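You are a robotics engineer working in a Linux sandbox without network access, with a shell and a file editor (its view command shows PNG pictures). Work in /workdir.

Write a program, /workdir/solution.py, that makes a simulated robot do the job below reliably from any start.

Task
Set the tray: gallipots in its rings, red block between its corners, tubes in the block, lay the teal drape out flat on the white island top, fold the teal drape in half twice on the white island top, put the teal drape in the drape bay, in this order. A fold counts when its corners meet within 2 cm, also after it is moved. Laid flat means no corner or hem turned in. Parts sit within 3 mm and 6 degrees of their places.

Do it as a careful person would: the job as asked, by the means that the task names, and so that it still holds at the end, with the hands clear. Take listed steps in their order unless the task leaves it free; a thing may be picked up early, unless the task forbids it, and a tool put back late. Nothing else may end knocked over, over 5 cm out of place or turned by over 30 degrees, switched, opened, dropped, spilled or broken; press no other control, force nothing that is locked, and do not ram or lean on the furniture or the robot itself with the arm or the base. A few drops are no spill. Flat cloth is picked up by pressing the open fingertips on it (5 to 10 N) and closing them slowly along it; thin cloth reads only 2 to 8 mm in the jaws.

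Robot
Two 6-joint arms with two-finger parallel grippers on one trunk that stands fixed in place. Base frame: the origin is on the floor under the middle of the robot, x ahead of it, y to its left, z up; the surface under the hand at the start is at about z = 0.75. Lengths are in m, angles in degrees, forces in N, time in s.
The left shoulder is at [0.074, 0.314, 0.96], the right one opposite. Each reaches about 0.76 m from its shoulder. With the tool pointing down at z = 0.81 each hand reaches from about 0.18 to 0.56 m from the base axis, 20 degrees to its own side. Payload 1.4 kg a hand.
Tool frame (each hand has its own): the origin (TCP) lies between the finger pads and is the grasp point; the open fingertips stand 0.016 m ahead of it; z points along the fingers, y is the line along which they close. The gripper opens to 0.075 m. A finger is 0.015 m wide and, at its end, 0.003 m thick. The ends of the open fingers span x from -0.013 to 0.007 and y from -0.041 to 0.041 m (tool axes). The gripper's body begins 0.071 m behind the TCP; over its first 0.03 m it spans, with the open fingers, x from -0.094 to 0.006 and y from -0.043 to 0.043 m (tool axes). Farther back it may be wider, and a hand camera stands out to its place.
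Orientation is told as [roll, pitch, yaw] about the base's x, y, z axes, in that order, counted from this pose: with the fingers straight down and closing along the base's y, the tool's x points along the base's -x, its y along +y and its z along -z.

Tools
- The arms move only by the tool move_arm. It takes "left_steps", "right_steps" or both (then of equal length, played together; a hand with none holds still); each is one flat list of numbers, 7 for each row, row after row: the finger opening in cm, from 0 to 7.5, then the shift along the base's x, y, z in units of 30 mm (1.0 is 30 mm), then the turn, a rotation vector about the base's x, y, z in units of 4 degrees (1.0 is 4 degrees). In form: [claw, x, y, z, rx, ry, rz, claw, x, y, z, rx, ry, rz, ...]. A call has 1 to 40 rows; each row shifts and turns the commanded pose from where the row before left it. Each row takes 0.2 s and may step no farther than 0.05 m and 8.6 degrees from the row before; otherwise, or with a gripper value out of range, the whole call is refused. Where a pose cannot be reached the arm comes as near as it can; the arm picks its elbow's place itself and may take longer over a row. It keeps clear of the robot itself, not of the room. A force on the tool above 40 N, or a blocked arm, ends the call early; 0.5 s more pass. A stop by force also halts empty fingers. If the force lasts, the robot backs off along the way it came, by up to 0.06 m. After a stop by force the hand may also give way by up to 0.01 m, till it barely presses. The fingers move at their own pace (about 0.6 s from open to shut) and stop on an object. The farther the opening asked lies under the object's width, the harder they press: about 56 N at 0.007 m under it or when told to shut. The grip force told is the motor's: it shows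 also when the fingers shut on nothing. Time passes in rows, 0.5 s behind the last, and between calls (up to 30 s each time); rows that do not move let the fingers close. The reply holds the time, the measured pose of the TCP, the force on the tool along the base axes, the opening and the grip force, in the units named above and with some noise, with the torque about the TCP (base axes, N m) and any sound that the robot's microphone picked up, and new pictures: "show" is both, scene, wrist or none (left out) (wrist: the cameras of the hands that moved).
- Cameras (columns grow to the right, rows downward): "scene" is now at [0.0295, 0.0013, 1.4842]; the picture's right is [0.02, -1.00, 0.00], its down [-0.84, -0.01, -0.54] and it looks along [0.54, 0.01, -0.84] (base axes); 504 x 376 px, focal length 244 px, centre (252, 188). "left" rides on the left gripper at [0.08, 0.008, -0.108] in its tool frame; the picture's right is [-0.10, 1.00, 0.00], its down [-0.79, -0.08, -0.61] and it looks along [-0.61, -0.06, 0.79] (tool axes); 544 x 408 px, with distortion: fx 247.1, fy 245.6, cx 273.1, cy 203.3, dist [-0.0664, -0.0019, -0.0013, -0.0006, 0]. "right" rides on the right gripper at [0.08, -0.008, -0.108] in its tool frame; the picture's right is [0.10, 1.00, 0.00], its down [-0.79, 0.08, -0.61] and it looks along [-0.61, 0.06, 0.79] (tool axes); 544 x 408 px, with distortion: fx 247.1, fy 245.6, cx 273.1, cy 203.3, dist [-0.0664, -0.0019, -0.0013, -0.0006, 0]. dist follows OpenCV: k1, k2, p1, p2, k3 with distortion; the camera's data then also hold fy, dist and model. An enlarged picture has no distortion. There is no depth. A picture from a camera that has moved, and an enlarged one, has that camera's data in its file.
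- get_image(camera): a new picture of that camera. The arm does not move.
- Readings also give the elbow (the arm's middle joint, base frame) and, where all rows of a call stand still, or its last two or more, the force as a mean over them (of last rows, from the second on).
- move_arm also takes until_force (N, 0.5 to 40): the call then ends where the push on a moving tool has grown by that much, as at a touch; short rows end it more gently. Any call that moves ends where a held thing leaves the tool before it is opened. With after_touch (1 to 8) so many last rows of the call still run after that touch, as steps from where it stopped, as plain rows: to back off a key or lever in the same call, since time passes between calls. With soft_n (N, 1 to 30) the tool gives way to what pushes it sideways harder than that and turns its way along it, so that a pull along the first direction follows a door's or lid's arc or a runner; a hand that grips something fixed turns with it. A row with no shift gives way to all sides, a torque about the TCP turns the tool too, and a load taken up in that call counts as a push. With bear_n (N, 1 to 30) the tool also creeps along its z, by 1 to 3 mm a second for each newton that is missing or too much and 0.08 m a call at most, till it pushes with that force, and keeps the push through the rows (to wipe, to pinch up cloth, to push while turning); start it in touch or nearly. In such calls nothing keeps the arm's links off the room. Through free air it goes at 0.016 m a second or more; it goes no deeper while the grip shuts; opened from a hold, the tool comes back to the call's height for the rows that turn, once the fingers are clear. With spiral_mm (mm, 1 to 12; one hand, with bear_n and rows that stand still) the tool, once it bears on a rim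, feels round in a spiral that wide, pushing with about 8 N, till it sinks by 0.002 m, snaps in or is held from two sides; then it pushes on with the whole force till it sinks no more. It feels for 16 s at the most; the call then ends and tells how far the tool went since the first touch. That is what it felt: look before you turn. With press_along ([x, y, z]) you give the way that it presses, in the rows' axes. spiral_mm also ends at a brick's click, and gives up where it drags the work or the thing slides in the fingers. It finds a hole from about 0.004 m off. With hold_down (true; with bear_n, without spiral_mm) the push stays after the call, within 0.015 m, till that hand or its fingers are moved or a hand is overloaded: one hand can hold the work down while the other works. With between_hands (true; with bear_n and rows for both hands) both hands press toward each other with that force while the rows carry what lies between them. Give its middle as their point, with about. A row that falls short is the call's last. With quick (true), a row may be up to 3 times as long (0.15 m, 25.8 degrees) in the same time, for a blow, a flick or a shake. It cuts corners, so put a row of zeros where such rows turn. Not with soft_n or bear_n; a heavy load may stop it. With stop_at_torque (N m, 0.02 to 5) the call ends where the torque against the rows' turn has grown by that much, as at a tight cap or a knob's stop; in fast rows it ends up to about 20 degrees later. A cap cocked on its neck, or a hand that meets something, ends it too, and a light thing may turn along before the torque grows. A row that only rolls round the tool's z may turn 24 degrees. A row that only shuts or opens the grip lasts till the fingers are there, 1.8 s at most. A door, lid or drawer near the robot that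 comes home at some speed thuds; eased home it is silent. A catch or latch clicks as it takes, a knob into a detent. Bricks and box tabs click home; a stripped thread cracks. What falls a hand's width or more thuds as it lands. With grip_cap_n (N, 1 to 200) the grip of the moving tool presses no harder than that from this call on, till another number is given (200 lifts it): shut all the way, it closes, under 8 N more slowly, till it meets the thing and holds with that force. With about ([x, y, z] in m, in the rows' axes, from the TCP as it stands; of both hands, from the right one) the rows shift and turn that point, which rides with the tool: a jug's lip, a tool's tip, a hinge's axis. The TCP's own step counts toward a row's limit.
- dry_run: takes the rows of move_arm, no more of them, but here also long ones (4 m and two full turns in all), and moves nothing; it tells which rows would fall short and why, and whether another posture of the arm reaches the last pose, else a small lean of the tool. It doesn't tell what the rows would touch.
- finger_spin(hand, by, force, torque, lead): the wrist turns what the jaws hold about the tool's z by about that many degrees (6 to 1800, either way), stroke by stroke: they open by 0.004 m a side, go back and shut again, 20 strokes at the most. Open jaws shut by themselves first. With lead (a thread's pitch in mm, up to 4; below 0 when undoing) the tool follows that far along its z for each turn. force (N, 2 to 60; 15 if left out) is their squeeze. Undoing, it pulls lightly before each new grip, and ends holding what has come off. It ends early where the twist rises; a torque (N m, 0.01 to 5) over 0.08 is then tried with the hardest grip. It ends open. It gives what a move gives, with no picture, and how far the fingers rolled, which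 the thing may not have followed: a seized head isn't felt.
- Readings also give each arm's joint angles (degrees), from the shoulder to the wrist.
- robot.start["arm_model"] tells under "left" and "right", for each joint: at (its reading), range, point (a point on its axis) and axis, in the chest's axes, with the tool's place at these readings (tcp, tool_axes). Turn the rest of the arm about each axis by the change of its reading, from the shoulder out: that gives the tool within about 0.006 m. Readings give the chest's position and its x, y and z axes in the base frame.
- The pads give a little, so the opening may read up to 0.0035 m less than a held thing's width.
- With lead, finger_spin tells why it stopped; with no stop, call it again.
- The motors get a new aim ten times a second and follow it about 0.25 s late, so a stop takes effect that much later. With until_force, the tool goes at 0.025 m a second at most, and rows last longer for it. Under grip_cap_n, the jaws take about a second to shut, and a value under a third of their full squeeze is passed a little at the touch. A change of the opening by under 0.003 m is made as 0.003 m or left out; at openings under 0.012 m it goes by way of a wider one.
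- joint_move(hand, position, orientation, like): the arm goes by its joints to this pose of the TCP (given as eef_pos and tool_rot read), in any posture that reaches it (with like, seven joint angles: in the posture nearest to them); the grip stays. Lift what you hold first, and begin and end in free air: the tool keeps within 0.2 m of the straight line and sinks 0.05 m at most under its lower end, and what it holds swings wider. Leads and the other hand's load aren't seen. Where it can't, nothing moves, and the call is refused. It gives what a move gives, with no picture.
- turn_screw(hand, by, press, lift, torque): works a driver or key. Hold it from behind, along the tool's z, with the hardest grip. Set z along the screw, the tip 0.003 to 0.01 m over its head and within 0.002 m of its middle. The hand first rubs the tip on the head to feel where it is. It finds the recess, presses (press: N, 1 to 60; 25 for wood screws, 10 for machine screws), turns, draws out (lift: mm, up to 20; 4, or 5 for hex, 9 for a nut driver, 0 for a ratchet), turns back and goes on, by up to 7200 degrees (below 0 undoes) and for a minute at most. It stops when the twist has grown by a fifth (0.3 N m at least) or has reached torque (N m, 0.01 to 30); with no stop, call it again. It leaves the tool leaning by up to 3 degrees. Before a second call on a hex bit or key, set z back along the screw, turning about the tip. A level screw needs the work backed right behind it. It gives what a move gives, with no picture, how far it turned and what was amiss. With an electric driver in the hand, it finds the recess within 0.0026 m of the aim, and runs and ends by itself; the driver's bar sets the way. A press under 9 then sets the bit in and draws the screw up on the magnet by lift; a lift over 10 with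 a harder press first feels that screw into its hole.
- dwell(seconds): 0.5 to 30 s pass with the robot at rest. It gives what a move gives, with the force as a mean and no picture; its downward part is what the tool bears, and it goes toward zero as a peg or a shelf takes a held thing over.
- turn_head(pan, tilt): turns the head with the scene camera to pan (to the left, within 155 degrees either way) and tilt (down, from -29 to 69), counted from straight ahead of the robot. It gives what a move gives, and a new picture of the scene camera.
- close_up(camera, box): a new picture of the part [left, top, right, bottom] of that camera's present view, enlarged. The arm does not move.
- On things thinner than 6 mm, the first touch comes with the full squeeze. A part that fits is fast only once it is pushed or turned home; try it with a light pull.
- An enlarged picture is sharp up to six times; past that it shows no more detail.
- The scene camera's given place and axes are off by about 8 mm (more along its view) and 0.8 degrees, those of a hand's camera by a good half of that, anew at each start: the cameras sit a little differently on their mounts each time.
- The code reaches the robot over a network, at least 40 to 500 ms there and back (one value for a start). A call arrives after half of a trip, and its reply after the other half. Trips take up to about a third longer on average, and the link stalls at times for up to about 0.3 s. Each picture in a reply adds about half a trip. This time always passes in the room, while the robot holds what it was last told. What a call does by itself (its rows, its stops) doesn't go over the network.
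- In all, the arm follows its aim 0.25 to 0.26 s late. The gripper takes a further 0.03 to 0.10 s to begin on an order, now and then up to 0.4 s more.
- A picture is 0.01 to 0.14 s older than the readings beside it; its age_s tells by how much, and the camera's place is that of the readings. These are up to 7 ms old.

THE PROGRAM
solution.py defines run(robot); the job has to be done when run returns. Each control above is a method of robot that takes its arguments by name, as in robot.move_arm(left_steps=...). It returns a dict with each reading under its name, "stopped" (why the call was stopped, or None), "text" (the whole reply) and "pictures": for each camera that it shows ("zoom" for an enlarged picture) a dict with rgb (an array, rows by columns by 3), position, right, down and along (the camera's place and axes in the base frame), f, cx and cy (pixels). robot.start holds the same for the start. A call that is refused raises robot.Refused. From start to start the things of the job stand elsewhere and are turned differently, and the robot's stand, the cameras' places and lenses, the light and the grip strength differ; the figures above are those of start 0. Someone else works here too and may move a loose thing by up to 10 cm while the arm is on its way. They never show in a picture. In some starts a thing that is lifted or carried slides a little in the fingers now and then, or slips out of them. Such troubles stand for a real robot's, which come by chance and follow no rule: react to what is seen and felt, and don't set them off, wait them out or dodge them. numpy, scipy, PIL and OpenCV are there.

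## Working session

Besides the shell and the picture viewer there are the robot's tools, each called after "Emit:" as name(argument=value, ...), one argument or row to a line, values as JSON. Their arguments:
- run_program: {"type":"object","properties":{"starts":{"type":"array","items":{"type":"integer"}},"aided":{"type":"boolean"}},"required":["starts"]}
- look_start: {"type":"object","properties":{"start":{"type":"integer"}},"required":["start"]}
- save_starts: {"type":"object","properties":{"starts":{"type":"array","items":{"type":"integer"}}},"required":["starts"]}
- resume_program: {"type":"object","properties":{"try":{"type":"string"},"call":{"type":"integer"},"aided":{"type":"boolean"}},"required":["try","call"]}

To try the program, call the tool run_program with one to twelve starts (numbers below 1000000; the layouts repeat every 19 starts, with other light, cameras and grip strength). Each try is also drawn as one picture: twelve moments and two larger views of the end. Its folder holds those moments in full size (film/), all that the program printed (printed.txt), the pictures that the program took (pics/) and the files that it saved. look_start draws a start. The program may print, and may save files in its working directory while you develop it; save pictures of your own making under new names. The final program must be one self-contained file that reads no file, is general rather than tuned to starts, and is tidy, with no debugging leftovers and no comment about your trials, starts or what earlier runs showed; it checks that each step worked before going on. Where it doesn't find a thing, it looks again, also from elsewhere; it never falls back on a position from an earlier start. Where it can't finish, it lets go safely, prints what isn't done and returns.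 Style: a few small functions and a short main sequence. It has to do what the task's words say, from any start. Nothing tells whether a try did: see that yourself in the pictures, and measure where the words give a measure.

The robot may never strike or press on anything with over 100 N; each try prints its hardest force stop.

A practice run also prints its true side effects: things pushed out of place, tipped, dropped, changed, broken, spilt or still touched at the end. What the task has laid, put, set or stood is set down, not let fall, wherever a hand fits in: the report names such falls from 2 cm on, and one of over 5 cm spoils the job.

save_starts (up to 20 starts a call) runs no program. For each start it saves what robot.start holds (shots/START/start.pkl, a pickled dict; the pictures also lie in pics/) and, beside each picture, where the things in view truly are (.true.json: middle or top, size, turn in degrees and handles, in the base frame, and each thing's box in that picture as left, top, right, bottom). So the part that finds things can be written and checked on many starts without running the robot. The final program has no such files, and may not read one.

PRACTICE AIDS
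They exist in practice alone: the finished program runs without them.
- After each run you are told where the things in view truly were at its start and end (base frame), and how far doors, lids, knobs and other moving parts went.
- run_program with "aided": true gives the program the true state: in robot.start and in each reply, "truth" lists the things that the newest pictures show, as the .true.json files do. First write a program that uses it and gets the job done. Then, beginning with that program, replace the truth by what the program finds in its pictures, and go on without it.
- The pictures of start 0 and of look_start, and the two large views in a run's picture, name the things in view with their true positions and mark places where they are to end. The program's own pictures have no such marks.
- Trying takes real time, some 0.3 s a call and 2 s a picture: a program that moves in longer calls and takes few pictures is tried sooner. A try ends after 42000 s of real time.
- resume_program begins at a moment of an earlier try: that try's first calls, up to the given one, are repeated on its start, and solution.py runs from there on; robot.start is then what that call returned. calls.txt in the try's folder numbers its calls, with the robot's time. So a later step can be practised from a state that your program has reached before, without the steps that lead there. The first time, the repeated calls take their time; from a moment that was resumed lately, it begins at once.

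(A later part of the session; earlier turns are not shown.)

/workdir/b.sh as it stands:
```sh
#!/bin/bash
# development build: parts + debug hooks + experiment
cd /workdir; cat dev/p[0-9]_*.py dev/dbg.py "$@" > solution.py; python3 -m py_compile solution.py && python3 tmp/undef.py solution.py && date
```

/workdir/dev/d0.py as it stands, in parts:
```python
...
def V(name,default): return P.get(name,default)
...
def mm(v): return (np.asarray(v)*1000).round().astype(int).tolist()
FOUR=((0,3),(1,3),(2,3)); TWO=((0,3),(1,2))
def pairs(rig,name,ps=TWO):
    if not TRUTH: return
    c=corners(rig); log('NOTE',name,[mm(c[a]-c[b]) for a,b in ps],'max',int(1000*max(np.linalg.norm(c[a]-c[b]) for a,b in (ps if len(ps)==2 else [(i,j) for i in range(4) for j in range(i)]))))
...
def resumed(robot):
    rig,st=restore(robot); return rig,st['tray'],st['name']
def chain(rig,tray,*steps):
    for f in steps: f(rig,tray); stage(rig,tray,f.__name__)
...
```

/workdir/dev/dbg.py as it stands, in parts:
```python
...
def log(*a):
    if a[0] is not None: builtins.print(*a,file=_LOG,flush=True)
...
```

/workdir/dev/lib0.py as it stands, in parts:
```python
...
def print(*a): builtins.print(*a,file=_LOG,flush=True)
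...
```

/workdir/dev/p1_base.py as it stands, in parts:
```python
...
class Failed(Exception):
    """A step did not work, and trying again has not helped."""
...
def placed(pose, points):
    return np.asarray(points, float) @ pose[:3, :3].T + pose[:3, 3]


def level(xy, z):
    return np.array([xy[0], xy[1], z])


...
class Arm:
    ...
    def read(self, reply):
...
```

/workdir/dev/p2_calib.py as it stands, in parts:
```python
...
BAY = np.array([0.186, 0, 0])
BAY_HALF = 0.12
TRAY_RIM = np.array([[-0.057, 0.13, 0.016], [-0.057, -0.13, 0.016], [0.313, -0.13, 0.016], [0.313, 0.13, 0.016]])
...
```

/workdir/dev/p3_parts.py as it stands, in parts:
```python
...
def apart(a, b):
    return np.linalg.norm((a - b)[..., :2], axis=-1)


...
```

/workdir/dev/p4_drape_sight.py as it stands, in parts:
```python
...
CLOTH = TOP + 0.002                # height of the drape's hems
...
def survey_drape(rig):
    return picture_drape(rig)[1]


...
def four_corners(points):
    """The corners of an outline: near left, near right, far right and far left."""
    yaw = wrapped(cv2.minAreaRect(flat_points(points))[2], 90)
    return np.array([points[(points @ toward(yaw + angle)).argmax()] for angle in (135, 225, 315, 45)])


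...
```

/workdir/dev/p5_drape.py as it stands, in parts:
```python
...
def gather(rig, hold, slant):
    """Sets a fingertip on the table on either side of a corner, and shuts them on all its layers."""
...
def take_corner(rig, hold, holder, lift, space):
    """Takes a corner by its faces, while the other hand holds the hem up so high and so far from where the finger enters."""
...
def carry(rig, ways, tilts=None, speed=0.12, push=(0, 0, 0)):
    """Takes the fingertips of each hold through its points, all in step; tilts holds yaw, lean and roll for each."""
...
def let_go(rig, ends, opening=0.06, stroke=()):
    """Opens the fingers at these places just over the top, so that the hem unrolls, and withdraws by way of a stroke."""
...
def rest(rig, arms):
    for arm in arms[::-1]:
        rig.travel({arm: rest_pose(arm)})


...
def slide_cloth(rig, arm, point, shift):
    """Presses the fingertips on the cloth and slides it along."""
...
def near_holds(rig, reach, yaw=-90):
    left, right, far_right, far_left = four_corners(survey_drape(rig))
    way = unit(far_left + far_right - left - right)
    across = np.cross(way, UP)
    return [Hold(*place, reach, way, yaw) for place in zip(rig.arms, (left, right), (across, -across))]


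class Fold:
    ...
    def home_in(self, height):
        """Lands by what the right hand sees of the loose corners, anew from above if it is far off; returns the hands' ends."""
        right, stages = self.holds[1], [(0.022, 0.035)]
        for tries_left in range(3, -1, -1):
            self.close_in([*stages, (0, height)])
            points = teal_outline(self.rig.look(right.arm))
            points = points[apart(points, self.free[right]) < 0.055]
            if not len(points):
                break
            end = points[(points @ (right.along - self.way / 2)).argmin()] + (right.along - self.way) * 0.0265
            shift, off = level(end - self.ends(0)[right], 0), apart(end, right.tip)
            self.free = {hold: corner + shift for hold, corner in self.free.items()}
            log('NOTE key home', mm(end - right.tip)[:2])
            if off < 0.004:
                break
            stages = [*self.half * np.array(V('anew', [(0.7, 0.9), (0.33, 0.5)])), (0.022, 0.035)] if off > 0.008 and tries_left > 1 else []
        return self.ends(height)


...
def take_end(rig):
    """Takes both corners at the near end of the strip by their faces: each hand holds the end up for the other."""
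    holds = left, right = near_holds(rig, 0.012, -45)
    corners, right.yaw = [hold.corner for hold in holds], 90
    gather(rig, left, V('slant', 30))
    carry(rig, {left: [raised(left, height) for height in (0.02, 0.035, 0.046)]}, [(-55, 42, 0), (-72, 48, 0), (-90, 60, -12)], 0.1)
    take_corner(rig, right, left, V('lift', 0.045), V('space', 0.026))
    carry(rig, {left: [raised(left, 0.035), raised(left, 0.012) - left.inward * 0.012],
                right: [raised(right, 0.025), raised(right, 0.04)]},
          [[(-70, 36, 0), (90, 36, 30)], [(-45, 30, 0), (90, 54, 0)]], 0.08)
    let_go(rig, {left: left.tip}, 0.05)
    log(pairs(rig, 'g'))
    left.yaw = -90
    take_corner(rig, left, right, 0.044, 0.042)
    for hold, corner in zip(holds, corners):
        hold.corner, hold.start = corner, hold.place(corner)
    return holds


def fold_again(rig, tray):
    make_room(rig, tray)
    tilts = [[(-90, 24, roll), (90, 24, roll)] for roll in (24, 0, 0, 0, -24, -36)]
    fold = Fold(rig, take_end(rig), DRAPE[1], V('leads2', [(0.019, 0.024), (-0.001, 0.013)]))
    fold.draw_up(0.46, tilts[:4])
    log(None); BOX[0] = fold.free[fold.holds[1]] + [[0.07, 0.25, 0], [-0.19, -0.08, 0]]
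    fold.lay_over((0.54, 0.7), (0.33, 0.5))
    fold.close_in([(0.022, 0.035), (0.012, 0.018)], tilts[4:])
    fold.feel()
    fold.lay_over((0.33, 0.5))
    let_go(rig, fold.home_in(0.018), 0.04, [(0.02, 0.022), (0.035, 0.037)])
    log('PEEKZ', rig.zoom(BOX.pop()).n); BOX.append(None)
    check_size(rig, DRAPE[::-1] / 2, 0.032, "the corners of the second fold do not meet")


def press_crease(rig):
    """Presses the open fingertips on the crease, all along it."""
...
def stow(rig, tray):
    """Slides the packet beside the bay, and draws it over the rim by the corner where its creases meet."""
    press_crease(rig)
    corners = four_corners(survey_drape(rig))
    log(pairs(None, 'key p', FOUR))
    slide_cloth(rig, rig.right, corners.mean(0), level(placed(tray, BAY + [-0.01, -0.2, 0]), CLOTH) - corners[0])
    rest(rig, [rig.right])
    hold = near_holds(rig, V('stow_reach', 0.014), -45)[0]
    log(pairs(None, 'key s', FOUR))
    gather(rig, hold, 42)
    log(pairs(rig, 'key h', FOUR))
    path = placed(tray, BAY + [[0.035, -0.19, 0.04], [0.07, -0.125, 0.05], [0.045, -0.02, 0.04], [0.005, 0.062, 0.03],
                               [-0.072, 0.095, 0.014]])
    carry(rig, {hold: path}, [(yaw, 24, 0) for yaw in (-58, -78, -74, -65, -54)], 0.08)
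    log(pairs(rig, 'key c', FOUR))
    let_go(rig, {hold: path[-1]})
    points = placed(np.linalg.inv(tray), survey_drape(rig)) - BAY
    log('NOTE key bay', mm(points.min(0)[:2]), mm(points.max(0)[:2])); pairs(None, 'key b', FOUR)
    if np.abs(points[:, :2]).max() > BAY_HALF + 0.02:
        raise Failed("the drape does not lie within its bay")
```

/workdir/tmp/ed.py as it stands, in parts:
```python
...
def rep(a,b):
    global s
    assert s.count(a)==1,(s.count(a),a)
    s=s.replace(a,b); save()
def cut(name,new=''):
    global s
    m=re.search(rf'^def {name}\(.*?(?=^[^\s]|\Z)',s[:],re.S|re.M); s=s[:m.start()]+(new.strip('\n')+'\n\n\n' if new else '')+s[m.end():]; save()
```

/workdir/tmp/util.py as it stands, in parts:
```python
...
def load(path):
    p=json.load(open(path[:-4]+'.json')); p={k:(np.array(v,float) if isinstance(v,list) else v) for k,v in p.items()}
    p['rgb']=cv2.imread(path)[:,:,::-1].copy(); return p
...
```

```bash
cd /workdir && cat dev/p4_drape_sight.py; cat tmp/ed.py; cat tmp/fin.py; tail -5 tmp/fin_more.py
```

```text
# ---------------------------------------------------------------- seeing the drape

CLOTH = TOP + 0.002                # height of the drape's hems
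DRAPE = np.array([0.412, 0.353])    # its length and width
STRIP = np.array([0.362, 0.199])    # the same once it is folded and turned


def teal_mask(view):
    """The drape's pixels, with those that its sheen makes pale."""
    red, green, blue = colours(view)
    hue, strength = (blue < 1.12 * green) & (blue > red), (green - red - 4) / (green + red + 1)
    _, labels = cv2.connectedComponents((hue & (strength > 0.075)).astype(np.uint8))
    sure = np.bincount(labels[hue & (strength > 0.22)], minlength=labels.max() + 1)
    return (sure > np.maximum(20, 0.02 * np.bincount(labels.ravel())))[labels] & (labels > 0)


def teal_outline(view, z=CLOTH):
    """Points along the drape's outline, where it shows against something light."""
    mask = teal_mask(view)
    if mask.sum() < 100:
        return np.zeros((0, 3))
    pixels = outline(view, mask, view.rgb[..., 0])
    lightest = cv2.dilate(colours(view)[0], np.ones((17, 17)))[tuple(np.round(pixels).astype(int).T[::-1])]
    return view.on_level(pixels[lightest > 1.3 * np.median(view.rgb[..., 0][mask]) + 15], z)


def flat_points(points):
    return np.asarray(points, np.float32)[:, :2].copy()


def picture_drape(rig):
    """An enlarged picture of the drape from the head, and the drape's outline in it."""
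    for view in head_views(rig):
        patches = [view.on_level(pixels_of(blob), CLOTH) for blob in blobs(teal_mask(view), 300)]
        patch = next((patch for patch in patches if np.linalg.norm(patch.mean(0)[:2]) < 0.85), None)
        if patch is not None and view.shows(view.project(patch)).all():
            hull = cv2.convexHull(flat_points(patch))
            close = rig.zoom(np.vstack([patch + [0.03, 0.03, 0], patch - [0.03, 0.03, 0]]))
            points = teal_outline(close)
            points = points[[cv2.pointPolygonTest(hull, point, True) > -0.015 for point in flat_points(points)]]
            if len(points) > 100:
                return close, points
    raise Failed("the drape was not found")


def survey_drape(rig):
    return picture_drape(rig)[1]


def near_hem(points):
    """The left and right ends of the widest side that faces the robot and is about straight."""
    hull = cv2.approxPolyDP(cv2.convexHull(flat_points(points)), 0.005, True)[:, 0]
    hull = np.c_[hull, np.full(len(hull), CLOTH)]
    sides = [(a, b) for a in hull for b in hull
             if a[1] > b[1] and ((a - hull) @ np.cross(unit(a - b), UP)).max() < 0.022]
    return max(sides, key=lambda side: side[0][1] - side[1][1])


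def four_corners(points):
    """The corners of an outline: near left, near right, far right and far left."""
    yaw = wrapped(cv2.minAreaRect(flat_points(points))[2], 90)
    return np.array([points[(points @ toward(yaw + angle)).argmax()] for angle in (135, 225, 315, 45)])


def side_lengths(corners):
    return np.linalg.norm(corners - np.roll(corners, -1, axis=0), axis=1)


def sight_corner(points, guess, along, inward, doubt):
    """The corner of an outline, near the guess, from which its sides run these two ways; or None."""
    near = points[np.linalg.norm((points - guess)[:, :2], axis=1) < doubt + 0.015]
    if not len(near):
        return None
    tip = corner = near[(near @ (along + inward)).argmin()]
    for way, across in ((along, inward), (inward, along)):
        run, aside = (points - tip) @ way, (points - tip) @ across
        aside = aside[(np.abs(run - 0.02) < 0.011) & (np.abs(aside + 0.4 * run) < run)]
        if len(aside) < 3:
            return None
        corner = corner + across * np.median(aside)
    return corner if apart(corner, guess) < doubt else None


def sight_hem(points, guess, inward, doubt=0.03):
    """The point of an outline that lies straight in or out from the guess; or None."""
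    depth, aside = (points - guess) @ inward, (points - guess) @ np.cross(UP, inward)
    depth = depth[(np.abs(aside) < 0.025) & (np.abs(depth) < doubt)]
    return guess + inward * np.median(depth) if len(depth) >= 6 else None


def has_size(points, sides, play):
    """Whether an outline is a rectangle with these sides, ahead and across, so that nothing is turned in or out."""
    corners = four_corners(points)
    polygon = flat_points(corners)
    astray = np.percentile([abs(cv2.pointPolygonTest(polygon, point, True)) for point in flat_points(points)], 99)
    log('NOTE size', ((side_lengths(corners) - np.tile(sides[::-1], 2)) * 1000).round(), round(astray * 1000))
    return max(*np.abs(side_lengths(corners) - np.tile(sides[::-1], 2)), astray) < play


def blunt_corners(points):
    """Tells for each corner whether its tip is turned in."""
    corners = four_corners(points)
    return [np.ptp(points[(points - corner) @ way < 0.006] @ np.cross(UP, way)) > 0.0185
            for corner, way in zip(corners, unit(corners.mean(0) - corners))]


def turned_hem(view, corners):
    """Points where the upper half of the folded drape has an edge well short of the far side."""
    back = unit([1, 1, -1, -1] @ corners)
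    grid = np.linspace(corners[3], corners[2], 300)[12:-12] + np.arange(0.025, 0.095, 0.001)[:, None, None] * back
    shade = cv2.blur(np.log(view.sample(colours(view)[1], grid) + 10), (7, 1))
    edges = np.abs(shade[3:] - shade[:-3]) > 0.1
    return grid[3:][edges & (edges.any(0).sum() > 20)]
import re
def load(n):
    global s,path
    import glob; path=glob.glob(f'/workdir/dev/{n}*.py')[0]; s=open(path).read()
def save(): open(path,'w').write(s)
def rep(a,b):
    global s
    assert s.count(a)==1,(s.count(a),a)
    s=s.replace(a,b); save()
def cut(name,new=''):
    global s
    m=re.search(rf'^def {name}\(.*?(?=^[^\s]|\Z)',s[:],re.S|re.M); s=s[:m.start()]+(new.strip('\n')+'\n\n\n' if new else '')+s[m.end():]; save()
# final corner sets of unaided tries (mm)
F={
138:[[636,141,757],[633,138,758],[625,136,761],[633,142,755]],
139:[[603,124,756],[609,128,756],[598,126,760],[605,128,755]],
140:[[618,129,757],[623,120,756],[616,126,761],[616,131,755]],
141:[[583,101,757],[584,103,758],[576,100,760],[579,96,755]],
142:[[566,-13,756],[568,-15,757],[559,-15,760],[563,-15,755]],
143:[[600,17,756],[607,5,755],[597,10,762],[596,23,755]],
144:[[559,129,762],[577,144,756],[562,139,761],[568,136,755]],
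145:[[566,133,760],[560,152,758],[558,138,774],[563,132,755]],
146:[[566,119,756],[568,118,757],[557,119,760],[568,128,755]],
147:[[562,-20,757],[567,-15,757],[556,-21,761],[566,-16,755]],
148:[[567,-14,757],[573,1,758],[561,-18,758],[562,-18,755]],
149:[[539,66,756],[554,55,755],[543,57,759],[532,65,755]],
}
import numpy as np,sys
exec(open('/workdir/tmp/fin_more.py').read())
for k,c in F.items():
    if k<int(sys.argv[1]): continue
    c=np.array(c,float); d=lambda i,j:round(np.linalg.norm(c[i]-c[j]))
    print(k,'AD',d(0,3),'BC',d(1,2),'| AB',d(0,1),'DC',d(2,3),'| AC',d(0,2),'BD',d(1,3),' A-D',(c[0]-c[3])[:2],'B-C',(c[1]-c[2])[:2],'C-D',(c[2]-c[3])[:2])
```

```bash
cd /workdir && python3 tmp/t22.py 144; python3 tmp/t22.py 140; cat tmp/u7.py; python3 tmp/u7.py 140 144
```

```text
12
fold A-D [ 3.5 -5.   1.5] [4.3 3.8 2.7] C-D [ 0.5 -1.5  5. ] [5.8 7.9 2.7] B-C [ 5.  -1.  -3.5] [2.1 5.9 2.4] B-A [4.5 0.5 0.5] [7.2 7.3 3.1]
press A-D [ 4. -5.  2.] [4.4 3.8 2.4] C-D [-4.  -2.   5.5] [5.2 8.2 2.7] B-C [ 8.  0. -3.] [2.7 6.5 2.3] B-A [4.5 0.5 1. ] [6.5 7.4 2.4]
bay A-D [ 3.5 -1.5  2. ] [4.1 3.9 0.5] C-D [-5.5 -0.5  5. ] [5.8 7.5 4.7] B-C [11.  1. -3.] [2.7 5.1 3.9] B-A [4. 0. 1.] [6.  7.8 1.1]
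0.2703808085739108 [11.4 11.9 12.1 12.2 14.  14.5 14.7 15.  18.4 19.6 21.3 32.9]
[-3.   1.5 -3.6 -0.1  5.6] 0.23412798832773266 [10.8 11.4 12.  13.7 13.7 14.2 14.4 15.  15.9 16.3 21.5 29.4]
m [ 1.5 -1.   3. ] [5.9 6.7 2.3] [-2.2 -1.5  3. ] [5.4 6.9 2.8]
base (np.float64(0.8), np.float64(0.81))
nostow (np.float64(0.91), np.float64(0.93))
my (np.float64(0.83), np.float64(0.84))
mx (np.float64(0.86), np.float64(0.88))
m (np.float64(0.9), np.float64(0.9))
by (np.float64(0.8), np.float64(0.81))
bx (np.float64(0.85), np.float64(0.86))
a (np.float64(0.82), np.float64(0.83))
mb (np.float64(0.9), np.float64(0.9))
mbx (np.float64(0.91), np.float64(0.91))
144 151 [-1.5 -0.5] [-2.  6.] | 144 152 [ 2.5 -6.5] [-3.  -8.5] | 144 157 [ -2.5 -15. ] [ -8.5 -15. ] | 144 160 [-1. -3.] [-4.5 -1.5] | 144 161 [9.5 0. ] [ 7.5 -1.5] | 144 162 [9.5 3. ] [2.  2.5] | 144 163 [  0.5 -11. ] [ -2.5 -10. ] | 144 164 [ 8. 10.] [2.5 7.5] | 144 165 [0. 0.] [-3.  1.] | 144 166 [8.  6.5] [5.  6.5] | 144 167 [ 5.5 -1.5] [ 2.5 -2. ] | 144 168 [-11.   -5.5] [-12.5  -8. ] | 12
fold A-D [ 2.5 -2.   2. ] [2.9 3.6 0.4] C-D [ 0.  -5.5  5.5] [4.1 5.1 2.3] B-C [ 4. -1. -3.] [2.8 6.2 3.1] B-A [ 2. -5.  0.] [3.9 9.7 1. ]
press A-D [ 2.5 -2.5  2. ] [2.8 3.6 0.4] C-D [-3.  -5.5  5.5] [4.1 5.  0.9] B-C [ 6.5  0.  -4. ] [2.9 6.4 1.5] B-A [ 1.5 -4.5  0. ] [ 2.9 10.1  1. ]
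bay A-D [3. 0. 2.] [2.8 3.4 0.4] C-D [-6.5 -3.   6. ] [4.1 6.  0.8] B-C [10.   0.5 -3. ] [2.5 6.1 1.9] B-A [ 1. -4.  1.] [3.2 9.5 1.6]
0.18741182542044577 [ 8.6 10.5 13.1 13.3 13.6 14.3 15.1 15.5 16.7 16.8 18.8 20.1]
[-0.   0.5 -1.7  1.3  2.5] 0.1513793411308555 [ 8.9  9.4 11.3 12.7 13.5 14.1 14.2 14.4 15.1 15.8 17.9 19.4]
m [ 1.  -4.   2.5] [3.2 6.9 1. ] [-2.8 -2.8  3. ] [2.8 7.2 0.7]
base (np.float64(0.98), np.float64(0.99))
nostow (np.float64(0.96), np.float64(0.98))
my (np.float64(1.0), np.float64(1.0))
mx (np.float64(0.99), np.float64(1.0))
m (np.float64(1.0), np.float64(1.0))
by (np.float64(1.0), np.float64(1.0))
bx (np.float64(1.0), np.float64(1.0))
a (np.float64(0.99), np.float64(1.0))
mb (np.float64(1.0), np.float64(1.0))
mbx (np.float64(1.0), np.float64(1.0))
140 145 [ 1. -4.] [-3.5 -5. ] | 140 150 [ -4.5 -10. ] [ -6.5 -11. ] | 140 151 [9.  6.5] [4.5 5.5] | 140 152 [4. 7.] [0. 6.] | 140 153 [ 1. -9.] [ -1.5 -10.5] | 140 154 [ -2.5 -10.5] [-5.  -8.5] | 140 155 [ 3. -4.] [-1.  -0.5] | 140 156 [ 0. -8.] [-3.5 -5. ] | 140 157 [2.5 4. ] [-2.   6.5] | 140 158 [ 0.5 -3. ] [-4.5  5. ] | 140 159 [-0.5 -1.5] [-4.5  4. ] | 140 160 [  2.  -16.5] [ -0.5 -13.5] | exec(open('/workdir/tmp/dev.py').read())
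import re,warnings; warnings.simplefilter('ignore')
def log(*a): pass
N,R=pickle.load(open('/workdir/tmp/u3.pkl','rb')); np.set_printoptions(precision=0); O=[]; X=[]
tr=lambda v:np.array(v.d['truth']['teal drape'][0]['own_corners'])[:,:3]
for d in sorted(sum((glob.glob(f'/workdir/runs/{r}*') for r in sys.argv[1:]),[])):
    run=d.split('/')[-1]; T=open(d+'/log.txt').read()
    if 'PEEKR' not in T or 'NOTE fold_again' not in T or run=='138_start110': continue
    r=lv(run,int(re.findall(r'PEEKR (\d+)',T)[-1])); tool=r.d['arms'][1]; tip=placed(tool,[0,0,.016]); way=unit(level(tool[:3,1],0)); way*=np.sign(way[0]); al=np.cross(UP,way)
    F=np.array(eval(re.findall(r'DRAPE (\[\[.*?\]\])',T[:T.index('NOTE fold_again')])[-1])); p=teal_outline(r); p=p[apart(p,tip+way*.029-al*.023)<.06]
    res=(F[1:3]-F[3])@al-(tip-p[(p@(al-0.5*way)).argmin()])@al*1000+26
    i=T.rindex('NOTE key traced r'); j=T[:i].rindex('NOTE trace r'); tilt=re.findall(r'-?\d+',re.sub(r'np.int64','',T[j:j+80]))[:2]
    n0=int(re.findall(r'PEEK (\d+)',T[:j])[-1]); nc=int(re.findall(r'PEEKC (\d+)',T[:i])[-1]); ns=[k for k in views(run) if k>n0]
    s=lv(run,ns[0]); c=lv(run,nc); g=lv(run,[k for k in ns if k>nc][1]); m=lv(run,int(re.findall(r'PEEKM (\d+)',T)[-1]))
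    tool=g.d['arms'][1]; way=unit(level(tool[:3,1],0)); way*=np.sign(way[0]); al=np.cross(UP,way); M=np.c_[way,al]*1000
    p=teal_outline(lv(run,n0)); hc=p[(p@(al+way)).argmin()]; wc=sight_corner(teal_outline(s),hc,al,way,.05); wc=hc if wc is None else wc
    tip=placed(tool,[0,0,.016]); tipm=placed(m.d['arms'][1],[0,0,.016])
    t0=tr(s)[1:3]; outer=t0[(t0@al).argmin()]
    x=np.r_[int(tilt[0]),(wc-hc)@M,(t0[0]-t0[1])@M,((tr(c)[1:3]-t0)@M)[:,1],((tr(g)[1:3]-tr(c)[1:3])@M)[:,1],(tip-wc)@M,((tr(m)[1:3]-tipm-tr(g)[1:3]+tip)@M)[:,1],((tr(g)[1:3]-t0)@M)[:,0].mean()]
    X.append(np.r_[res,x])
    O.append((res.mean(),f"{run.replace('start',''):8} {res} lean {x[0]:.0f} w-h {x[1:3]} b {x[3:5]} run {x[5:7]} shut {x[7:9]} tip {x[9:11]} later {x[11:13]} push {x[13]:.0f}"))
for o in sorted(O): print(o[1])
X=np.array(X); np.set_printoptions(precision=1); print(X.mean(0),X.std(0),np.corrcoef(X.T)[:2],sep='\n')
144_163  [-19. -17.] lean 36 w-h [-11.  -9.] b [2. 3.] run [-5. -6.] shut [-1. -2.] tip [33. 18.] later [-7. -4.] push 7
144_157  [-15. -19.] lean 24 w-h [-13.  -8.] b [10.  3.] run [-7. -5.] shut [-4. -4.] tip [34. 21.] later [-3. -5.] push 9
140_160  [-18. -13.] lean 12 w-h [-6. -9.] b [ 8. -4.] run [-6. -3.] shut [-1.  1.] tip [35. 17.] later [-4. -1.] push 6
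144_168  [ -7. -22.] lean 24 w-h [-18. -13.] b [ 7. -8.] run [-6. -3.] shut [-4. -4.] tip [33. 20.] later [20. -7.] push 11
140_150  [-13.  -7.] lean 36 w-h [ -2. -12.] b [ 6. -6.] run [-6. -5.] shut [1. 1.] tip [33. 18.] later [-4. -3.] push 7
140_154  [-8. -9.] lean 24 w-h [ -6. -11.] b [4. 1.] run [-5. -4.] shut [2. 2.] tip [34. 20.] later [-7. -4.] push 6
140_145  [-8. -6.] lean 36 w-h [ -3. -10.] b [5. 0.] run [ 0. -3.] shut [-4.  1.] tip [32. 18.] later [-9. -9.] push 5
144_152  [-9. -5.] lean 24 w-h [-14. -11.] b [ 9. -5.] run [-1. -3.] shut [-6.  0.] tip [36. 19.] later [-4. -2.] push 5
140_156  [-8. -5.] lean 24 w-h [-7. -8.] b [ 8. -6.] run [-7. -5.] shut [0. 0.] tip [33. 20.] later [-1. -4.] push 6
144_160  [-6. -7.] lean 30 w-h [-8. -9.] b [3. 6.] run [-4. -3.] shut [-2. -4.] tip [31. 20.] later [-7. -4.] push 6
144_162  [-8. -3.] lean 24 w-h [-22.   1.] b [  8. -10.] run [-5. -4.] shut [2. 2.] tip [34. 18.] later [3. 2.] push 6
144_165  [-6. -1.] lean 42 w-h [-16. -12.] b [5. 0.] run [-6. -4.] shut [2. 0.] tip [35. 21.] later [3. 9.] push 9
140_153  [-7.  0.] lean 12 w-h [-12. -11.] b [ 5. -1.] run [-5. -3.] shut [2. 1.] tip [34. 21.] later [-3.  4.] push 7
144_151  [-2. -2.] lean 24 w-h [ -7. -11.] b [7. 2.] run [-6. -4.] shut [-4. -3.] tip [30. 20.] later [-2. -4.] push 6
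144_167  [-2. -0.] lean 36 w-h [ -4. -12.] b [6. 1.] run [-5. -4.] shut [-2. -1.] tip [32. 21.] later [-5. -3.] push 7
140_155  [-2. -0.] lean 24 w-h [-16.  -7.] b [8. 4.] run [-7. -5.] shut [-1.  1.] tip [34. 17.] later [-3.  1.] push 6
144_161  [-4.  3.] lean 24 w-h [ -5. -12.] b [ 5. -5.] run [-6. -4.] shut [-5. -5.] tip [36. 18.] later [-2.  1.] push 7
140_158  [ 2. -2.] lean 24 w-h [ -8. -10.] b [2. 7.] run [-4. -3.] shut [4. 3.] tip [33. 19.] later [-7. -3.] push 6
140_159  [ 5. -2.] lean 24 w-h [ -8. -10.] b [6. 9.] run [-5. -6.] shut [3. 1.] tip [30. 21.] later [1. 2.] push 5
144_164  [8. 4.] lean 36 w-h [ -6. -11.] b [1. 8.] run [-6. -3.] shut [-2. -2.] tip [26. 19.] later [-3. -2.] push 4
140_152  [13. -1.] lean 24 w-h [-14. -12.] b [ 1. 12.] run [-9. -6.] shut [10.  5.] tip [33. 18.] later [-6. -4.] push 7
140_157  [9. 4.] lean 24 w-h [-12.  -8.] b [4. 6.] run [-4. -2.] shut [5. 4.] tip [32. 20.] later [-4. -4.] push 4
144_166  [9. 6.] lean 30 w-h [-10.  -6.] b [9. 3.] run [-6. -3.] shut [-1. -1.] tip [33. 20.] later [-2. -1.] push 7
140_151  [15.  8.] lean 24 w-h [ -9. -10.] b [7. 8.] run [-5. -3.] shut [9. 7.] tip [32. 19.] later [-5. -3.] push 5
[-3.4 -3.9 26.8 -9.9 -9.6  5.7  1.2 -5.  -3.8  0.1  0.2 32.8 19.3 -2.5 -1.9  6.4]
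[9.1 7.4 7.1 4.9 2.9 2.7 5.7 1.9 1.1 4.  2.9 2.1 1.3 5.5 3.7 1.6]
[[ 1.   0.7  0.  -0.  -0.  -0.3  0.7 -0.2  0.2  0.6  0.5 -0.5  0.1 -0.   0.  -0.3]
 [ 0.7  1.   0.1  0.1  0.1 -0.2  0.4  0.   0.3  0.4  0.4 -0.3 -0.  -0.3  0.4 -0.5]]
```

```bash
cd /workdir && cat dev/dbg.py | head -150; cat dev/d0.py dev/e45.py dev/e44.py dev/e47.py
```

```text
# ---- development only
import builtins, pickle, time, sys
np.set_printoptions(precision=4,suppress=True,linewidth=200)
_LOG=open("log.txt","w")
def log(*a):
    if a[0] is not None: builtins.print(*a,file=_LOG,flush=True)
QUALITY=[]
def quality(spare): QUALITY[:] = np.round(spare).astype(int).tolist()
TRUTH={}
_call=Rig.call
_N=[0]
_T=[time.process_time()]
def call(self,tool,**kw):
    cpu=time.process_time()-_T[0]
    r=_call(self,tool,**kw); _N[0]+=1; _T[0]=time.process_time()
    if r.get('truth'):
        names={t['name'] for t in r['truth']}
        for n in names: TRUTH[n]=[t for t in r['truth'] if t['name']==n]
    s=f"#{_N[0]} {tool} t={r.get('time')}"+(f" cpu={cpu:.1f}" if cpu>1 else '')
    for a in self.arms:
        if a.side+'_steps' in kw:
            e=''
            if hasattr(a,'goal'): e='err '+str(((a.forward(a.angles)[0]-a.forward(a.goal)[0])[:3,3]*1000).round(1))+str(np.degrees(a.angles-a.goal).round(1))
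            s+=f" | {a.side[0]} n={len(kw[a.side+'_steps'])//7} at {a.point} {e} F{a.force} w={a.width} g={r[a.side+'_grasp_force']}"
    s+=' '+str({k:v for k,v in kw.items() if not k.endswith('_steps')} or '')
    extra=[l for l in r['text'].split('\n') if not l.startswith(('time','left_','right_','chest','head','left joints','right joints')) and 'times; it has' not in l]
    log(s,*extra)
    return r
Rig.call=call
_view=Rig.view
VIEWS=[]
def view(self,picture,arm=None):
    v=_view(self,picture,arm); v.n=_N[0]
    pickle.dump(dict(n=_N[0],picture={k:x for k,x in picture.items()},pose=v.pose,side=arm and arm.side,tool=arm.pose if arm else None,width=arm.width if arm else None,arms=[a.pose for a in self.arms],state=[{k:x for k,x in a.__dict__.items()} for a in self.arms],head=self.head_errors,cast=self.casts[arm.side if arm else 'scene'],truth=dict(TRUTH)),open(f'view_{_N[0]:03d}.pkl','wb'))
    return v
Rig.view=view
def dump(rig,name,**extra):
    pickle.dump(dict(arms=[{k:v for k,v in a.__dict__.items()} for a in rig.arms],head=rig.head_errors,casts=rig.casts,eyes=[(rig.eyes[a][0].pose,rig.eyes[a][0].lens,rig.eyes[a][0].dist,rig.eyes[a][0].size,rig.eyes[a][1]) for a in rig.arms],n=_N[0],**extra),open(name+'.pkl','wb'))
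    log('DUMP',name,'at call',_N[0])
def drape_truth(rig):
    t=TRUTH.get('teal drape')
    if t: log('DRAPE',{k:v for k,v in t[0].items() if k not in('name','corners')}); return np.array(t[0]['own_corners'])

def restore(robot):
    import base64
    sts=[pickle.loads(base64.b64decode(x)) for x in STATE]
    st=min(sts,key=lambda st:sum(np.abs(np.radians(robot.start[d['side']+'_joint angles'])[JOINTS]-d['angles']).sum() for d in st['arms'])+abs(st['time']-robot.start['time'])*(0.01 if st['time'] else 0))
    rig=Rig.__new__(Rig); rig.robot=robot; rig.arms=[]
    for d in st['arms']:
        a=Arm.__new__(Arm); a.obstacles=np.zeros((0,4)); a.__dict__.update(d); rig.arms.append(a)
    rig.left,rig.right=rig.arms; rig.head_errors=st['head']; _N[0]=st['n']
    rig.casts=st.get('casts') or {c:np.ones(3) for c in('scene','left','right')}
    rig.eyes={}
    for a,e in zip(rig.arms,st.get('eyes',[None,None])):
        if e is None: rig.eyes[a]=(rig.look(a),a.pose); continue
        v=View.__new__(View); v.pose,v.lens,v.dist,v.size=e[:4]; rig.eyes[a]=(v,e[4])
    rig.look()
    return rig,st
def corners(rig=None):
    if not TRUTH: return np.zeros((4,3))
    if rig: rig.look()
    t=TRUTH['teal drape'][0]; c=np.array(t['own_corners'])
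    log('DRAPE',(c[:,:3]*1000).round().astype(int).tolist(),{k:v for k,v in t.items() if k not in('name','corners','own_corners','box','centre','size')})
    return c
def snap(rig,pts=None):
    c=corners(rig) if pts is None else pts
    m=np.array(TRUTH['teal drape'][0]['centre']); pts=np.vstack([c,m])
    return rig.zoom(np.vstack([pts+[0.06,0.06,0],pts-[0.06,0.06,0]]))

_clear=Rig.clearance
def clearance(self,aims):
    c=_clear(self,aims)
    if c<0.03: log('NOTE key clearance',round(c,3))
    for a,L in aims.items():
        ob=min(ball_gap(a.hull(q+a.offsets),a.obstacles[a.obstacles[:,2]>TOP+0.015]) for q in L)
        if ob<0.004: log('NOTE key obstacle',a.side[0],round(ob,3),_N[0]+1)
    return c
Rig.clearance=clearance
def again(rig,hold,free):
    v=rig.look(hold.arm); log('PEEKF',v.n)
    c=sight_corner(teal_outline(v), free[hold], hold.along, -hold.inward, 0.03)
    return None if c is None else mm((c-free[hold])[:2])
FREE=[None]; BOX=[None]; P={}
def V(name,default): return P.get(name,default)
NAMES={GALLIPOT:'steel gallipot',BLOCK:'red tube block',TUBE:'flushing tube'}
def check(part,tray,pose):
    if not TRUTH: return
    O=level(np.array(TRUTH['transfer tray'][0]['centre'])+[-0.1277,-0.0012,0],FLOOR); c=placed(np.linalg.inv(tray)@pose,UP*part.size[2]/2)
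    if part is TUBE: O=np.array(TRUTH['red tube block'][0]['centre'])-UP*0.014-CORNERS
    t=min(TRUTH[NAMES[part]],key=lambda t:np.linalg.norm(t['centre']-O-c))
    log('NOTE    true-est',((t['centre']-O-c)*1000).round(1),'tilt',t['tilt'])
def failed():
    import traceback; e=sys.exc_info()[1]; log('NOTE FAILED',repr(e),[(fr.name,fr.lineno) for fr in traceback.extract_tb(e.__traceback__)])
def guarded(f):
    def run(robot):
        try: f(robot)
        except Exception: failed()
    return run
def mm(v): return (np.asarray(v)*1000).round().astype(int).tolist()
FOUR=((0,3),(1,3),(2,3)); TWO=((0,3),(1,2))
def pairs(rig,name,ps=TWO):
    if not TRUTH: return
    c=corners(rig); log('NOTE',name,[mm(c[a]-c[b]) for a,b in ps],'max',int(1000*max(np.linalg.norm(c[a]-c[b]) for a,b in (ps if len(ps)==2 else [(i,j) for i in range(4) for j in range(i)]))))
def note_free(hold,corner,free):
    if not TRUTH: return
    c=np.array(TRUTH['teal drape'][0]['own_corners']); true=c[np.linalg.norm(c-free[hold],axis=1).argmin()]
    log('NOTE free',hold.arm.side,None if corner is None else (mm((corner-free[hold])[:2]),mm((corner-true)[:2])))
def note_release(rig,ends):
    if TRUTH: corners(rig)
    f=FREE[0]; FREE[0]=None
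    if BOX[0] is not None: log('PEEKM', rig.zoom(BOX[0]).n); log('PEEKR', rig.look(rig.right).n)
    log('NOTE release',[(mm(h.tip-(f[h] if f else 0)),'took',mm([h.taken,h.reach]),'z',h.arm.pose[:3,2].round(2).tolist(),'y',h.arm.pose[:3,1].round(2).tolist()) for h in ends])
def peek(rig,arm):
    if TRUTH: log('PEEKW',rig.zoom(placed(arm.pose,[[0,0.06,0.05],[0,-0.06,0.05],[0,0,-0.03]]),arm).n)
def hang(rig):
    if TRUTH:
        c=corners(rig); m=c[:2].mean(0); log('NOTE key hang',mm(c[:2,2]-TOP),'C',mm(c[2]-level(c[1],TOP)),'D',mm(c[3]-level(c[0],TOP))); log('PEEKH',_N[0])
def stage(rig,tray,name):
    name='turned' if name=='turn_strip' else name
    ps=dict(lay_flat=((0,1),(3,2)),fold_once=TWO,turned=TWO,fold_again=FOUR,fold_strip=FOUR,stow=FOUR).get(name)
    if ps:
        if name=='stow': survey_drape(rig)
        if name!='lay_flat': log('PEEK',_N[0])
        pairs(None,name,ps)
    dump(rig,name,tray=tray)
def set_tubes(rig,tray):
    for arm in rig.arms: arm.obstacles = np.vstack([rim_balls(tray), *(part.balls(tray @ frame(place)) for part, place in PLACES)]) + [0, 0, 0, 0.003]
def resumed(robot):
    rig,st=restore(robot); return rig,st['tray'],st['name']
def chain(rig,tray,*steps):
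    for f in steps: f(rig,tray); stage(rig,tray,f.__name__)
LAYOUTS={0: [0.434, -0.245], 1: [0.413, -0.225], 2: [0.353, -0.274], 3: [0.429, -0.178], 4: [0.443, -0.259], 5: [0.461, -0.187], 6: [0.432, -0.176], 7: [0.428, -0.198], 8: [0.418, -0.247], 9: [0.462, -0.344], 10: [0.485, -0.261], 11: [0.469, -0.171], 12: [0.436, -0.18], 13: [0.36, -0.146], 14: [0.379, -0.332], 15: [0.414, -0.339], 16: [0.407, -0.274], 17: [0.376, -0.252], 18: [0.411, -0.253]}
def layout(robot):
    c=np.array([t for t in robot.start['truth'] if t['name']=='teal drape'][0]['centre'][:2])
    return min(LAYOUTS,key=lambda k:np.linalg.norm(c-LAYOUTS[k]))
main=run; run=guarded(main)
def peek_held(fold):
    h=fold.holds[1]
    if fold.length<0.4: log('PEEKG',fold.rig.zoom(h.tip+np.outer([-0.06,0.06],[1,1,0])).n)
JOB[0]=('x',set_tubes); P['play']=0.04
@guarded
def run(robot):
    log('NOTE key V',len(P)); main(robot)
@guarded
def run(robot):
    log('NOTE key V',len(P)); main(robot)
P['play']=0.04
@guarded
def run(robot):
    rig,tray,name=resumed(robot); chain(rig,tray,*[fold_once,turn_strip,fold_again,stow][['lay_flat','fold_once','turned','fold_again'].index(name):3])
```

```bash
cd /workdir && grep -h "NOTE key bay" runs/1{32,37,40,44}_*/log.txt | sed 's/NOTE key bay //' | python3 -c "
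import sys,re,numpy as np
X=np.array([[int(x) for x in re.findall(r'-?\d+',l)] for l in sys.stdin]); print(len(X)); print(X.mean(0).round(),X.std(0).round(),X.min(0),X.max(0)); print(np.sort(X[:,1])); print(np.sort(X[:,3])); print(np.sort(X[:,0])); print(np.sort(X[:,2]))"; grep -n "BAY" dev/p[1-4]*.py; grep -h DRAPE runs/144_start162/log.txt | tail -1; python3 - <<'E'
import json,glob
t=json.load(open(sorted(glob.glob('/workdir/shots/0/pics/*scene*.true.json'))[0]))
for x in (t if isinstance(t,list) else t.get('things',t)):
    if 'drape' in str(x.get('name')) or 'tray' in str(x.get('name')) or 'bay' in str(x): print(x)
E
```

```text
46
[ -96. -101.  109.  123.] [10. 10.  8.  8.] [-121 -126   93  109] [-78 -84 124 145]
[-126 -125 -125 -121 -117 -110 -110 -109 -108 -107 -105 -104 -103 -103
 -103 -103 -103 -102 -101 -101 -100 -100  -99  -99  -98  -98  -98  -98
  -97  -97  -97  -97  -96  -95  -95  -95  -94  -93  -92  -91  -90  -90
  -89  -89  -88  -84]
[109 113 114 114 115 115 116 116 116 116 117 117 117 117 117 118 118 118
 120 120 121 122 123 123 123 123 124 124 124 125 125 126 126 126 127 127
 127 128 129 134 137 137 137 138 138 145]
[-121 -113 -113 -111 -109 -109 -108 -105 -104 -104 -103 -102 -102 -101
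 -101 -101 -100  -99  -99  -99  -98  -98  -98  -95  -95  -94  -94  -94
  -92  -91  -90  -90  -90  -90  -90  -89  -88  -88  -87  -87  -85  -83
  -82  -80  -79  -78]
[ 93  95  97  98  99  99  99 100 102 102 102 104 104 104 105 105 106 107
 107 109 109 109 110 110 110 111 111 112 112 112 113 113 114 114 115 115
 116 117 118 118 119 120 122 123 123 124]
dev/p2_calib.py:61:BAY = np.array([0.186, 0, 0])
dev/p2_calib.py:62:BAY_HALF = 0.12
DRAPE [[647, 56, 757], [653, 61, 757], [639, 63, 762], [641, 63, 755]] {'top_z': 0.778, 'lies_open': 0.26}
{'name': 'teal drape', 'centre': [0.434, -0.245, 0.756], 'corners': [[0.354, -0.088, 0.751], [0.28, -0.433, 0.751], [0.496, -0.38, 0.751], [0.569, -0.05, 0.751]], 'top_z': 0.772, 'own_corners': [[0.354, -0.088, 0.751], [0.28, -0.433, 0.751], [0.496, -0.38, 0.751], [0.569, -0.05, 0.751]], 'lies_open': 0.48, 'box': [280, 173, 393, 252]}
{'name': 'drape bay', 'top': [0.486, 0.18, 0.754], 'size': [0.25, 0.244], 'yaw': -90.0}
{'name': 'transfer tray', 'centre': [0.428, 0.18, 0.76], 'size': [0.26, 0.37, 0.02], 'yaw': -90.0, 'tilt': 0, 'foot_top_z': [0.75, 0.77], 'box': [149, 161, 241, 260]}
```

```bash
cd /workdir && cp dev/p5_drape.py tmp/p5_144.py && python3 - <<'E'
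exec(open('tmp/ed.py').read()); load('p5')
rep("(right.along - self.way) * 0.0265","(right.along - self.way) * 0.028")
rep("""    take_corner(rig, left, right, 0.044, 0.042)
""","""    take_corner(rig, left, right, 0.044, 0.042)
    left.reach = max(0.036, apart(*corners) - right.reach - apart(left.tip, right.tip) - 0.022)
    log('NOTE key reach', mm([left.reach, apart(*corners), apart(left.tip, right.tip)]))
""")
rep("[(0.019, 0.024), (-0.001, 0.013)]","[(0.006, 0.024), (-0.001, 0.013)]")
cut('stow','''
def draw_in(rig, tray):
    """Slides the packet beside the bay, and draws it over the rim by the corner where its creases meet."""
    corners = four_corners(survey_drape(rig))
    log(pairs(None, 'key p', FOUR))
    slide_cloth(rig, rig.right, corners.mean(0), level(placed(tray, BAY + [-0.01, -0.2, 0]), CLOTH) - corners[0])
    rest(rig, [rig.right])
    hold = near_holds(rig, V('stow_reach', 0.014), -45)[0]
    log(pairs(None, 'key s', FOUR))
    gather(rig, hold, 42)
    log(pairs(rig, 'key h', FOUR))
    path = placed(tray, BAY + [[0.035, -0.19, 0.04], [0.07, -0.125, 0.05], [0.045, -0.02, 0.04], [0.005, 0.058, 0.03],
                               [-0.073, V('bay_y', 0.089), 0.014]])
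    carry(rig, {hold: path}, [(yaw, 24, 0) for yaw in (-58, -78, -74, -65, -54)], 0.08)
    log(pairs(rig, 'key c', FOUR))
    let_go(rig, {hold: path[-1]})


def stow(rig, tray):
    if survey_drape(rig)[:, 1].mean() < placed(tray, TRAY_RIM)[:, 1].min():
        press_crease(rig)
        draw_in(rig, tray)
    for tries_left in (2, 1, 0):
        points = survey_drape(rig)
        offsets, middle = placed(np.linalg.inv(tray), points) - BAY, (points.min(0) + points.max(0)) / 2
        log('NOTE key bay', mm(offsets.min(0)[:2]), mm(offsets.max(0)[:2])); pairs(None, 'key b', FOUR)
        if np.abs(offsets[:, :2]).max() < BAY_HALF + 0.018:
            return
        if tries_left:
            slide_cloth(rig, rig.left, middle, level(placed(tray, BAY) - middle, 0) * 0.8)
            rest(rig, [rig.left])
    raise Failed("the drape does not lie within its bay")
''')
E
cat r.sh; cat > dev/e48.py <<'E'
P['bay_y']=0.118
@guarded
def run(robot):
    rig,tray,name=resumed(robot); chain(rig,tray,stow)
E
./r.sh 144_162:fold_again,144_163:fold_again,144_161:fold_again,144_157:fold_again dev/d0.py dev/e48.py
```

```text
#!/bin/bash
# resume build: r.sh 065_2:fold1,065_0:46 files...
cd /workdir; python3 - "$1" <<'PY'
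import sys,base64,pickle,re,glob,numpy as np
L=[]
for item in sys.argv[1].split(','):
    r,d=item.split(':'); r=r.replace('_','_start')
    if d.isdigit():
        v=pickle.load(open(f'runs/{r}/view_{int(d):03d}.pkl','rb')); casts={}
        for f in sorted(glob.glob(f'runs/{r}/view_*.pkl')):
            w=pickle.load(open(f,'rb')); casts[w['side'] or 'scene']=w['cast']
            if len(casts)==3: break
        o=v['state'][0]['obstacles']; x=o[72,:3]-o[0,:3]; x/=np.linalg.norm(x); T=np.eye(4); T[:3,:3]=np.c_[x,np.cross([0,0,1],x),[0,0,1]]; T[:3,3]=o[0,:3]-T[:3,:3]@[-0.057,0.13,0.010]
        st=dict(arms=v['state'],head=v['head'],casts=casts,n=int(d),tray=T)
    else: st=pickle.load(open(f'runs/{r}/{d}.pkl','rb'))
    st['name']=d; st['run']=r
    m=re.search(rf"^{st['n']} ([0-9.]+)",open(f'runs/{r}/calls.txt').read(),re.M); st['time']=float(m.group(1)) if m else 0
    L.append(base64.b64encode(pickle.dumps(st))); print(r,d,'call',st['n'],st['time'])
open('tmp/state.py','w').write(f'STATE={L!r}\n')
PY
shift; ./b.sh tmp/state.py "$@"
144_start162 fold_again call 212 414.4
144_start163 fold_again call 218 368.9
144_start161 fold_again call 220 362.8
144_start157 fold_again call 226 454.8
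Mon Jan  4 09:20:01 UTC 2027
```

Emit:
resume_program(
  try="144_start157",
  call=226,
  aided=true,
)

```text
start 157: the program ran to its end; ended at 595 s after 71 calls; force stops 0; side effects: none; picture: runs/145_start157/film.png
truly, at the start (base frame, m): steel gallipot middle [0.297, 0.436, 0.765], turned -108.0 degrees; steel gallipot middle [0.391, 0.409, 0.765], turned -100.0 degrees; red tube block middle [0.505, 0.425, 0.764], turned -90.0 degrees; flushing tube middle [0.578, 0.427, 0.794], turned -68.0 degrees; flushing tube middle [0.619, 0.443, 0.794], turned -68.0 degrees; teal drape middle [0.461, -0.187, 0.756], its own corners [[0.399, -0.021, 0.751], [0.286, -0.355, 0.751], [0.508, -0.327, 0.751], [0.617, -0.009, 0.751]], 48% lying open; white island top top [0.525, -0.115, 0.75], turned -90.0 degrees; drape bay top [0.536, 0.23, 0.754], turned -90.0 degrees; transfer tray middle [0.478, 0.23, 0.76], turned -90.0 degrees; white tube stand middle [0.599, 0.435, 0.763], turned -68.0 degrees; island labels drawer middle [0.41, 0.165, 0.617], slid to 0.0 (shut 0.0, open 0.361)
truly, at the end (base frame, m): steel gallipot middle [0.297, 0.436, 0.765], turned -108.0 degrees; steel gallipot middle [0.391, 0.409, 0.765], turned -100.0 degrees; red tube block middle [0.505, 0.425, 0.764], turned -90.0 degrees; flushing tube middle [0.578, 0.427, 0.794], turned -68.0 degrees; flushing tube middle [0.619, 0.443, 0.794], turned -68.0 degrees; teal drape middle [0.526, 0.249, 0.76], its own corners [[0.604, 0.148, 0.757], [0.597, 0.138, 0.755], [0.579, 0.126, 0.755], [0.598, 0.149, 0.755]], 26% lying open; white island top top [0.525, -0.115, 0.75], turned -90.0 degrees; drape bay top [0.536, 0.23, 0.754], turned -90.0 degrees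; yellow carry incubator lid middle [0.379, -0.855, 0.913], turned to -0.0 degrees (shut 0.0, open 95.0); yellow carry incubator middle [0.39, -0.855, 0.838], turned 90.0 degrees; island denuding drawer middle [0.41, -0.445, 0.617], slid to 0.0 (shut 0.0, open 0.361)
truly, parts that move: island labels drawer slides from 0 (shut) to 361 (open) mm: 0 at the start, 0 to 0 on the way, 0 at the end; yellow carry incubator lid turns from 0 (shut) to 95 (open) degrees: -0 at the start, -0 to -0 on the way, -0 at the end; island denuding drawer slides from 0 (shut) to 361 (open) mm: 0 at the start, 0 to 0 on the way, 0 at the end; island tissue drawer slides from 0 (shut) to 361 (open) mm: 0 at the start, 0 to 0 on the way, 0 at the end; island fourth cable flap turns from 0 (shut) to 95 (open) degrees: -0 at the start, -0 to -0 on the way, -0 at the end; island blocks drawer slides from 0 (shut) to 361 (open) mm: 0 at the start, 0 to 0 on the way, 0 at the end; island third cable flap turns from 0 (shut) to 95 (open) degrees: -0 at the start, -0 to -0 on the way, -0 at the end
```

Emit:
resume_program(
  try="144_start162",
  call=212,
  aided=true,
)

```text
start 162: the program ran to its end; ended at 556 s after 72 calls; force stops 0; side effects: none; picture: runs/146_start162/film.png
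truly, at the start (base frame, m): steel gallipot middle [0.323, 0.312, 0.765], turned 144.0 degrees; steel gallipot middle [0.421, 0.3, 0.765], turned -82.0 degrees; red tube block middle [0.497, 0.337, 0.764], turned -100.0 degrees; flushing tube middle [0.571, 0.342, 0.794], turned -99.0 degrees; flushing tube middle [0.615, 0.335, 0.794], turned -99.0 degrees; teal drape middle [0.485, -0.261, 0.756], its own corners [[0.338, -0.164, 0.751], [0.444, -0.501, 0.751], [0.605, -0.347, 0.751], [0.507, -0.026, 0.751]], 47% lying open; white island top top [0.525, -0.215, 0.75], turned -90.0 degrees; drape bay top [0.536, 0.13, 0.754], turned -90.0 degrees; transfer tray middle [0.478, 0.13, 0.76], turned -90.0 degrees; island labels drawer middle [0.41, 0.065, 0.617], slid to 0.0 (shut 0.0, open 0.361); white tube stand middle [0.593, 0.339, 0.763], turned -99.0 degrees
truly, at the end (base frame, m): steel gallipot middle [0.323, 0.312, 0.765], turned 144.0 degrees; steel gallipot middle [0.421, 0.3, 0.765], turned -82.0 degrees; red tube block middle [0.497, 0.337, 0.764], turned -100.0 degrees; flushing tube middle [0.571, 0.342, 0.794], turned -99.0 degrees; flushing tube middle [0.615, 0.335, 0.794], turned -99.0 degrees; teal drape middle [0.537, 0.152, 0.76], its own corners [[0.628, 0.058, 0.757], [0.627, 0.052, 0.757], [0.597, 0.03, 0.759], [0.623, 0.064, 0.755]], 26% lying open; white island top top [0.525, -0.215, 0.75], turned -90.0 degrees; drape bay top [0.536, 0.13, 0.754], turned -90.0 degrees; island denuding drawer middle [0.41, -0.545, 0.617], slid to 0.0 (shut 0.0, open 0.361)
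truly, parts that move: island labels drawer slides from 0 (shut) to 361 (open) mm: 0 at the start, 0 to 0 on the way, 0 at the end; island denuding drawer slides from 0 (shut) to 361 (open) mm: 0 at the start, 0 to 0 on the way, 0 at the end; island tissue drawer slides from 0 (shut) to 361 (open) mm: 0 at the start, 0 to 0 on the way, 0 at the end; island blocks drawer slides from 0 (shut) to 361 (open) mm: 0 at the start, 0 to 0 on the way, 0 at the end; island third cable flap turns from 0 (shut) to 95 (open) degrees: -0 at the start, -0 to -0 on the way, -0 at the end; island fourth cable flap turns from 0 (shut) to 95 (open) degrees: -0 at the start, -0 to -0 on the way, -0 at the end
```

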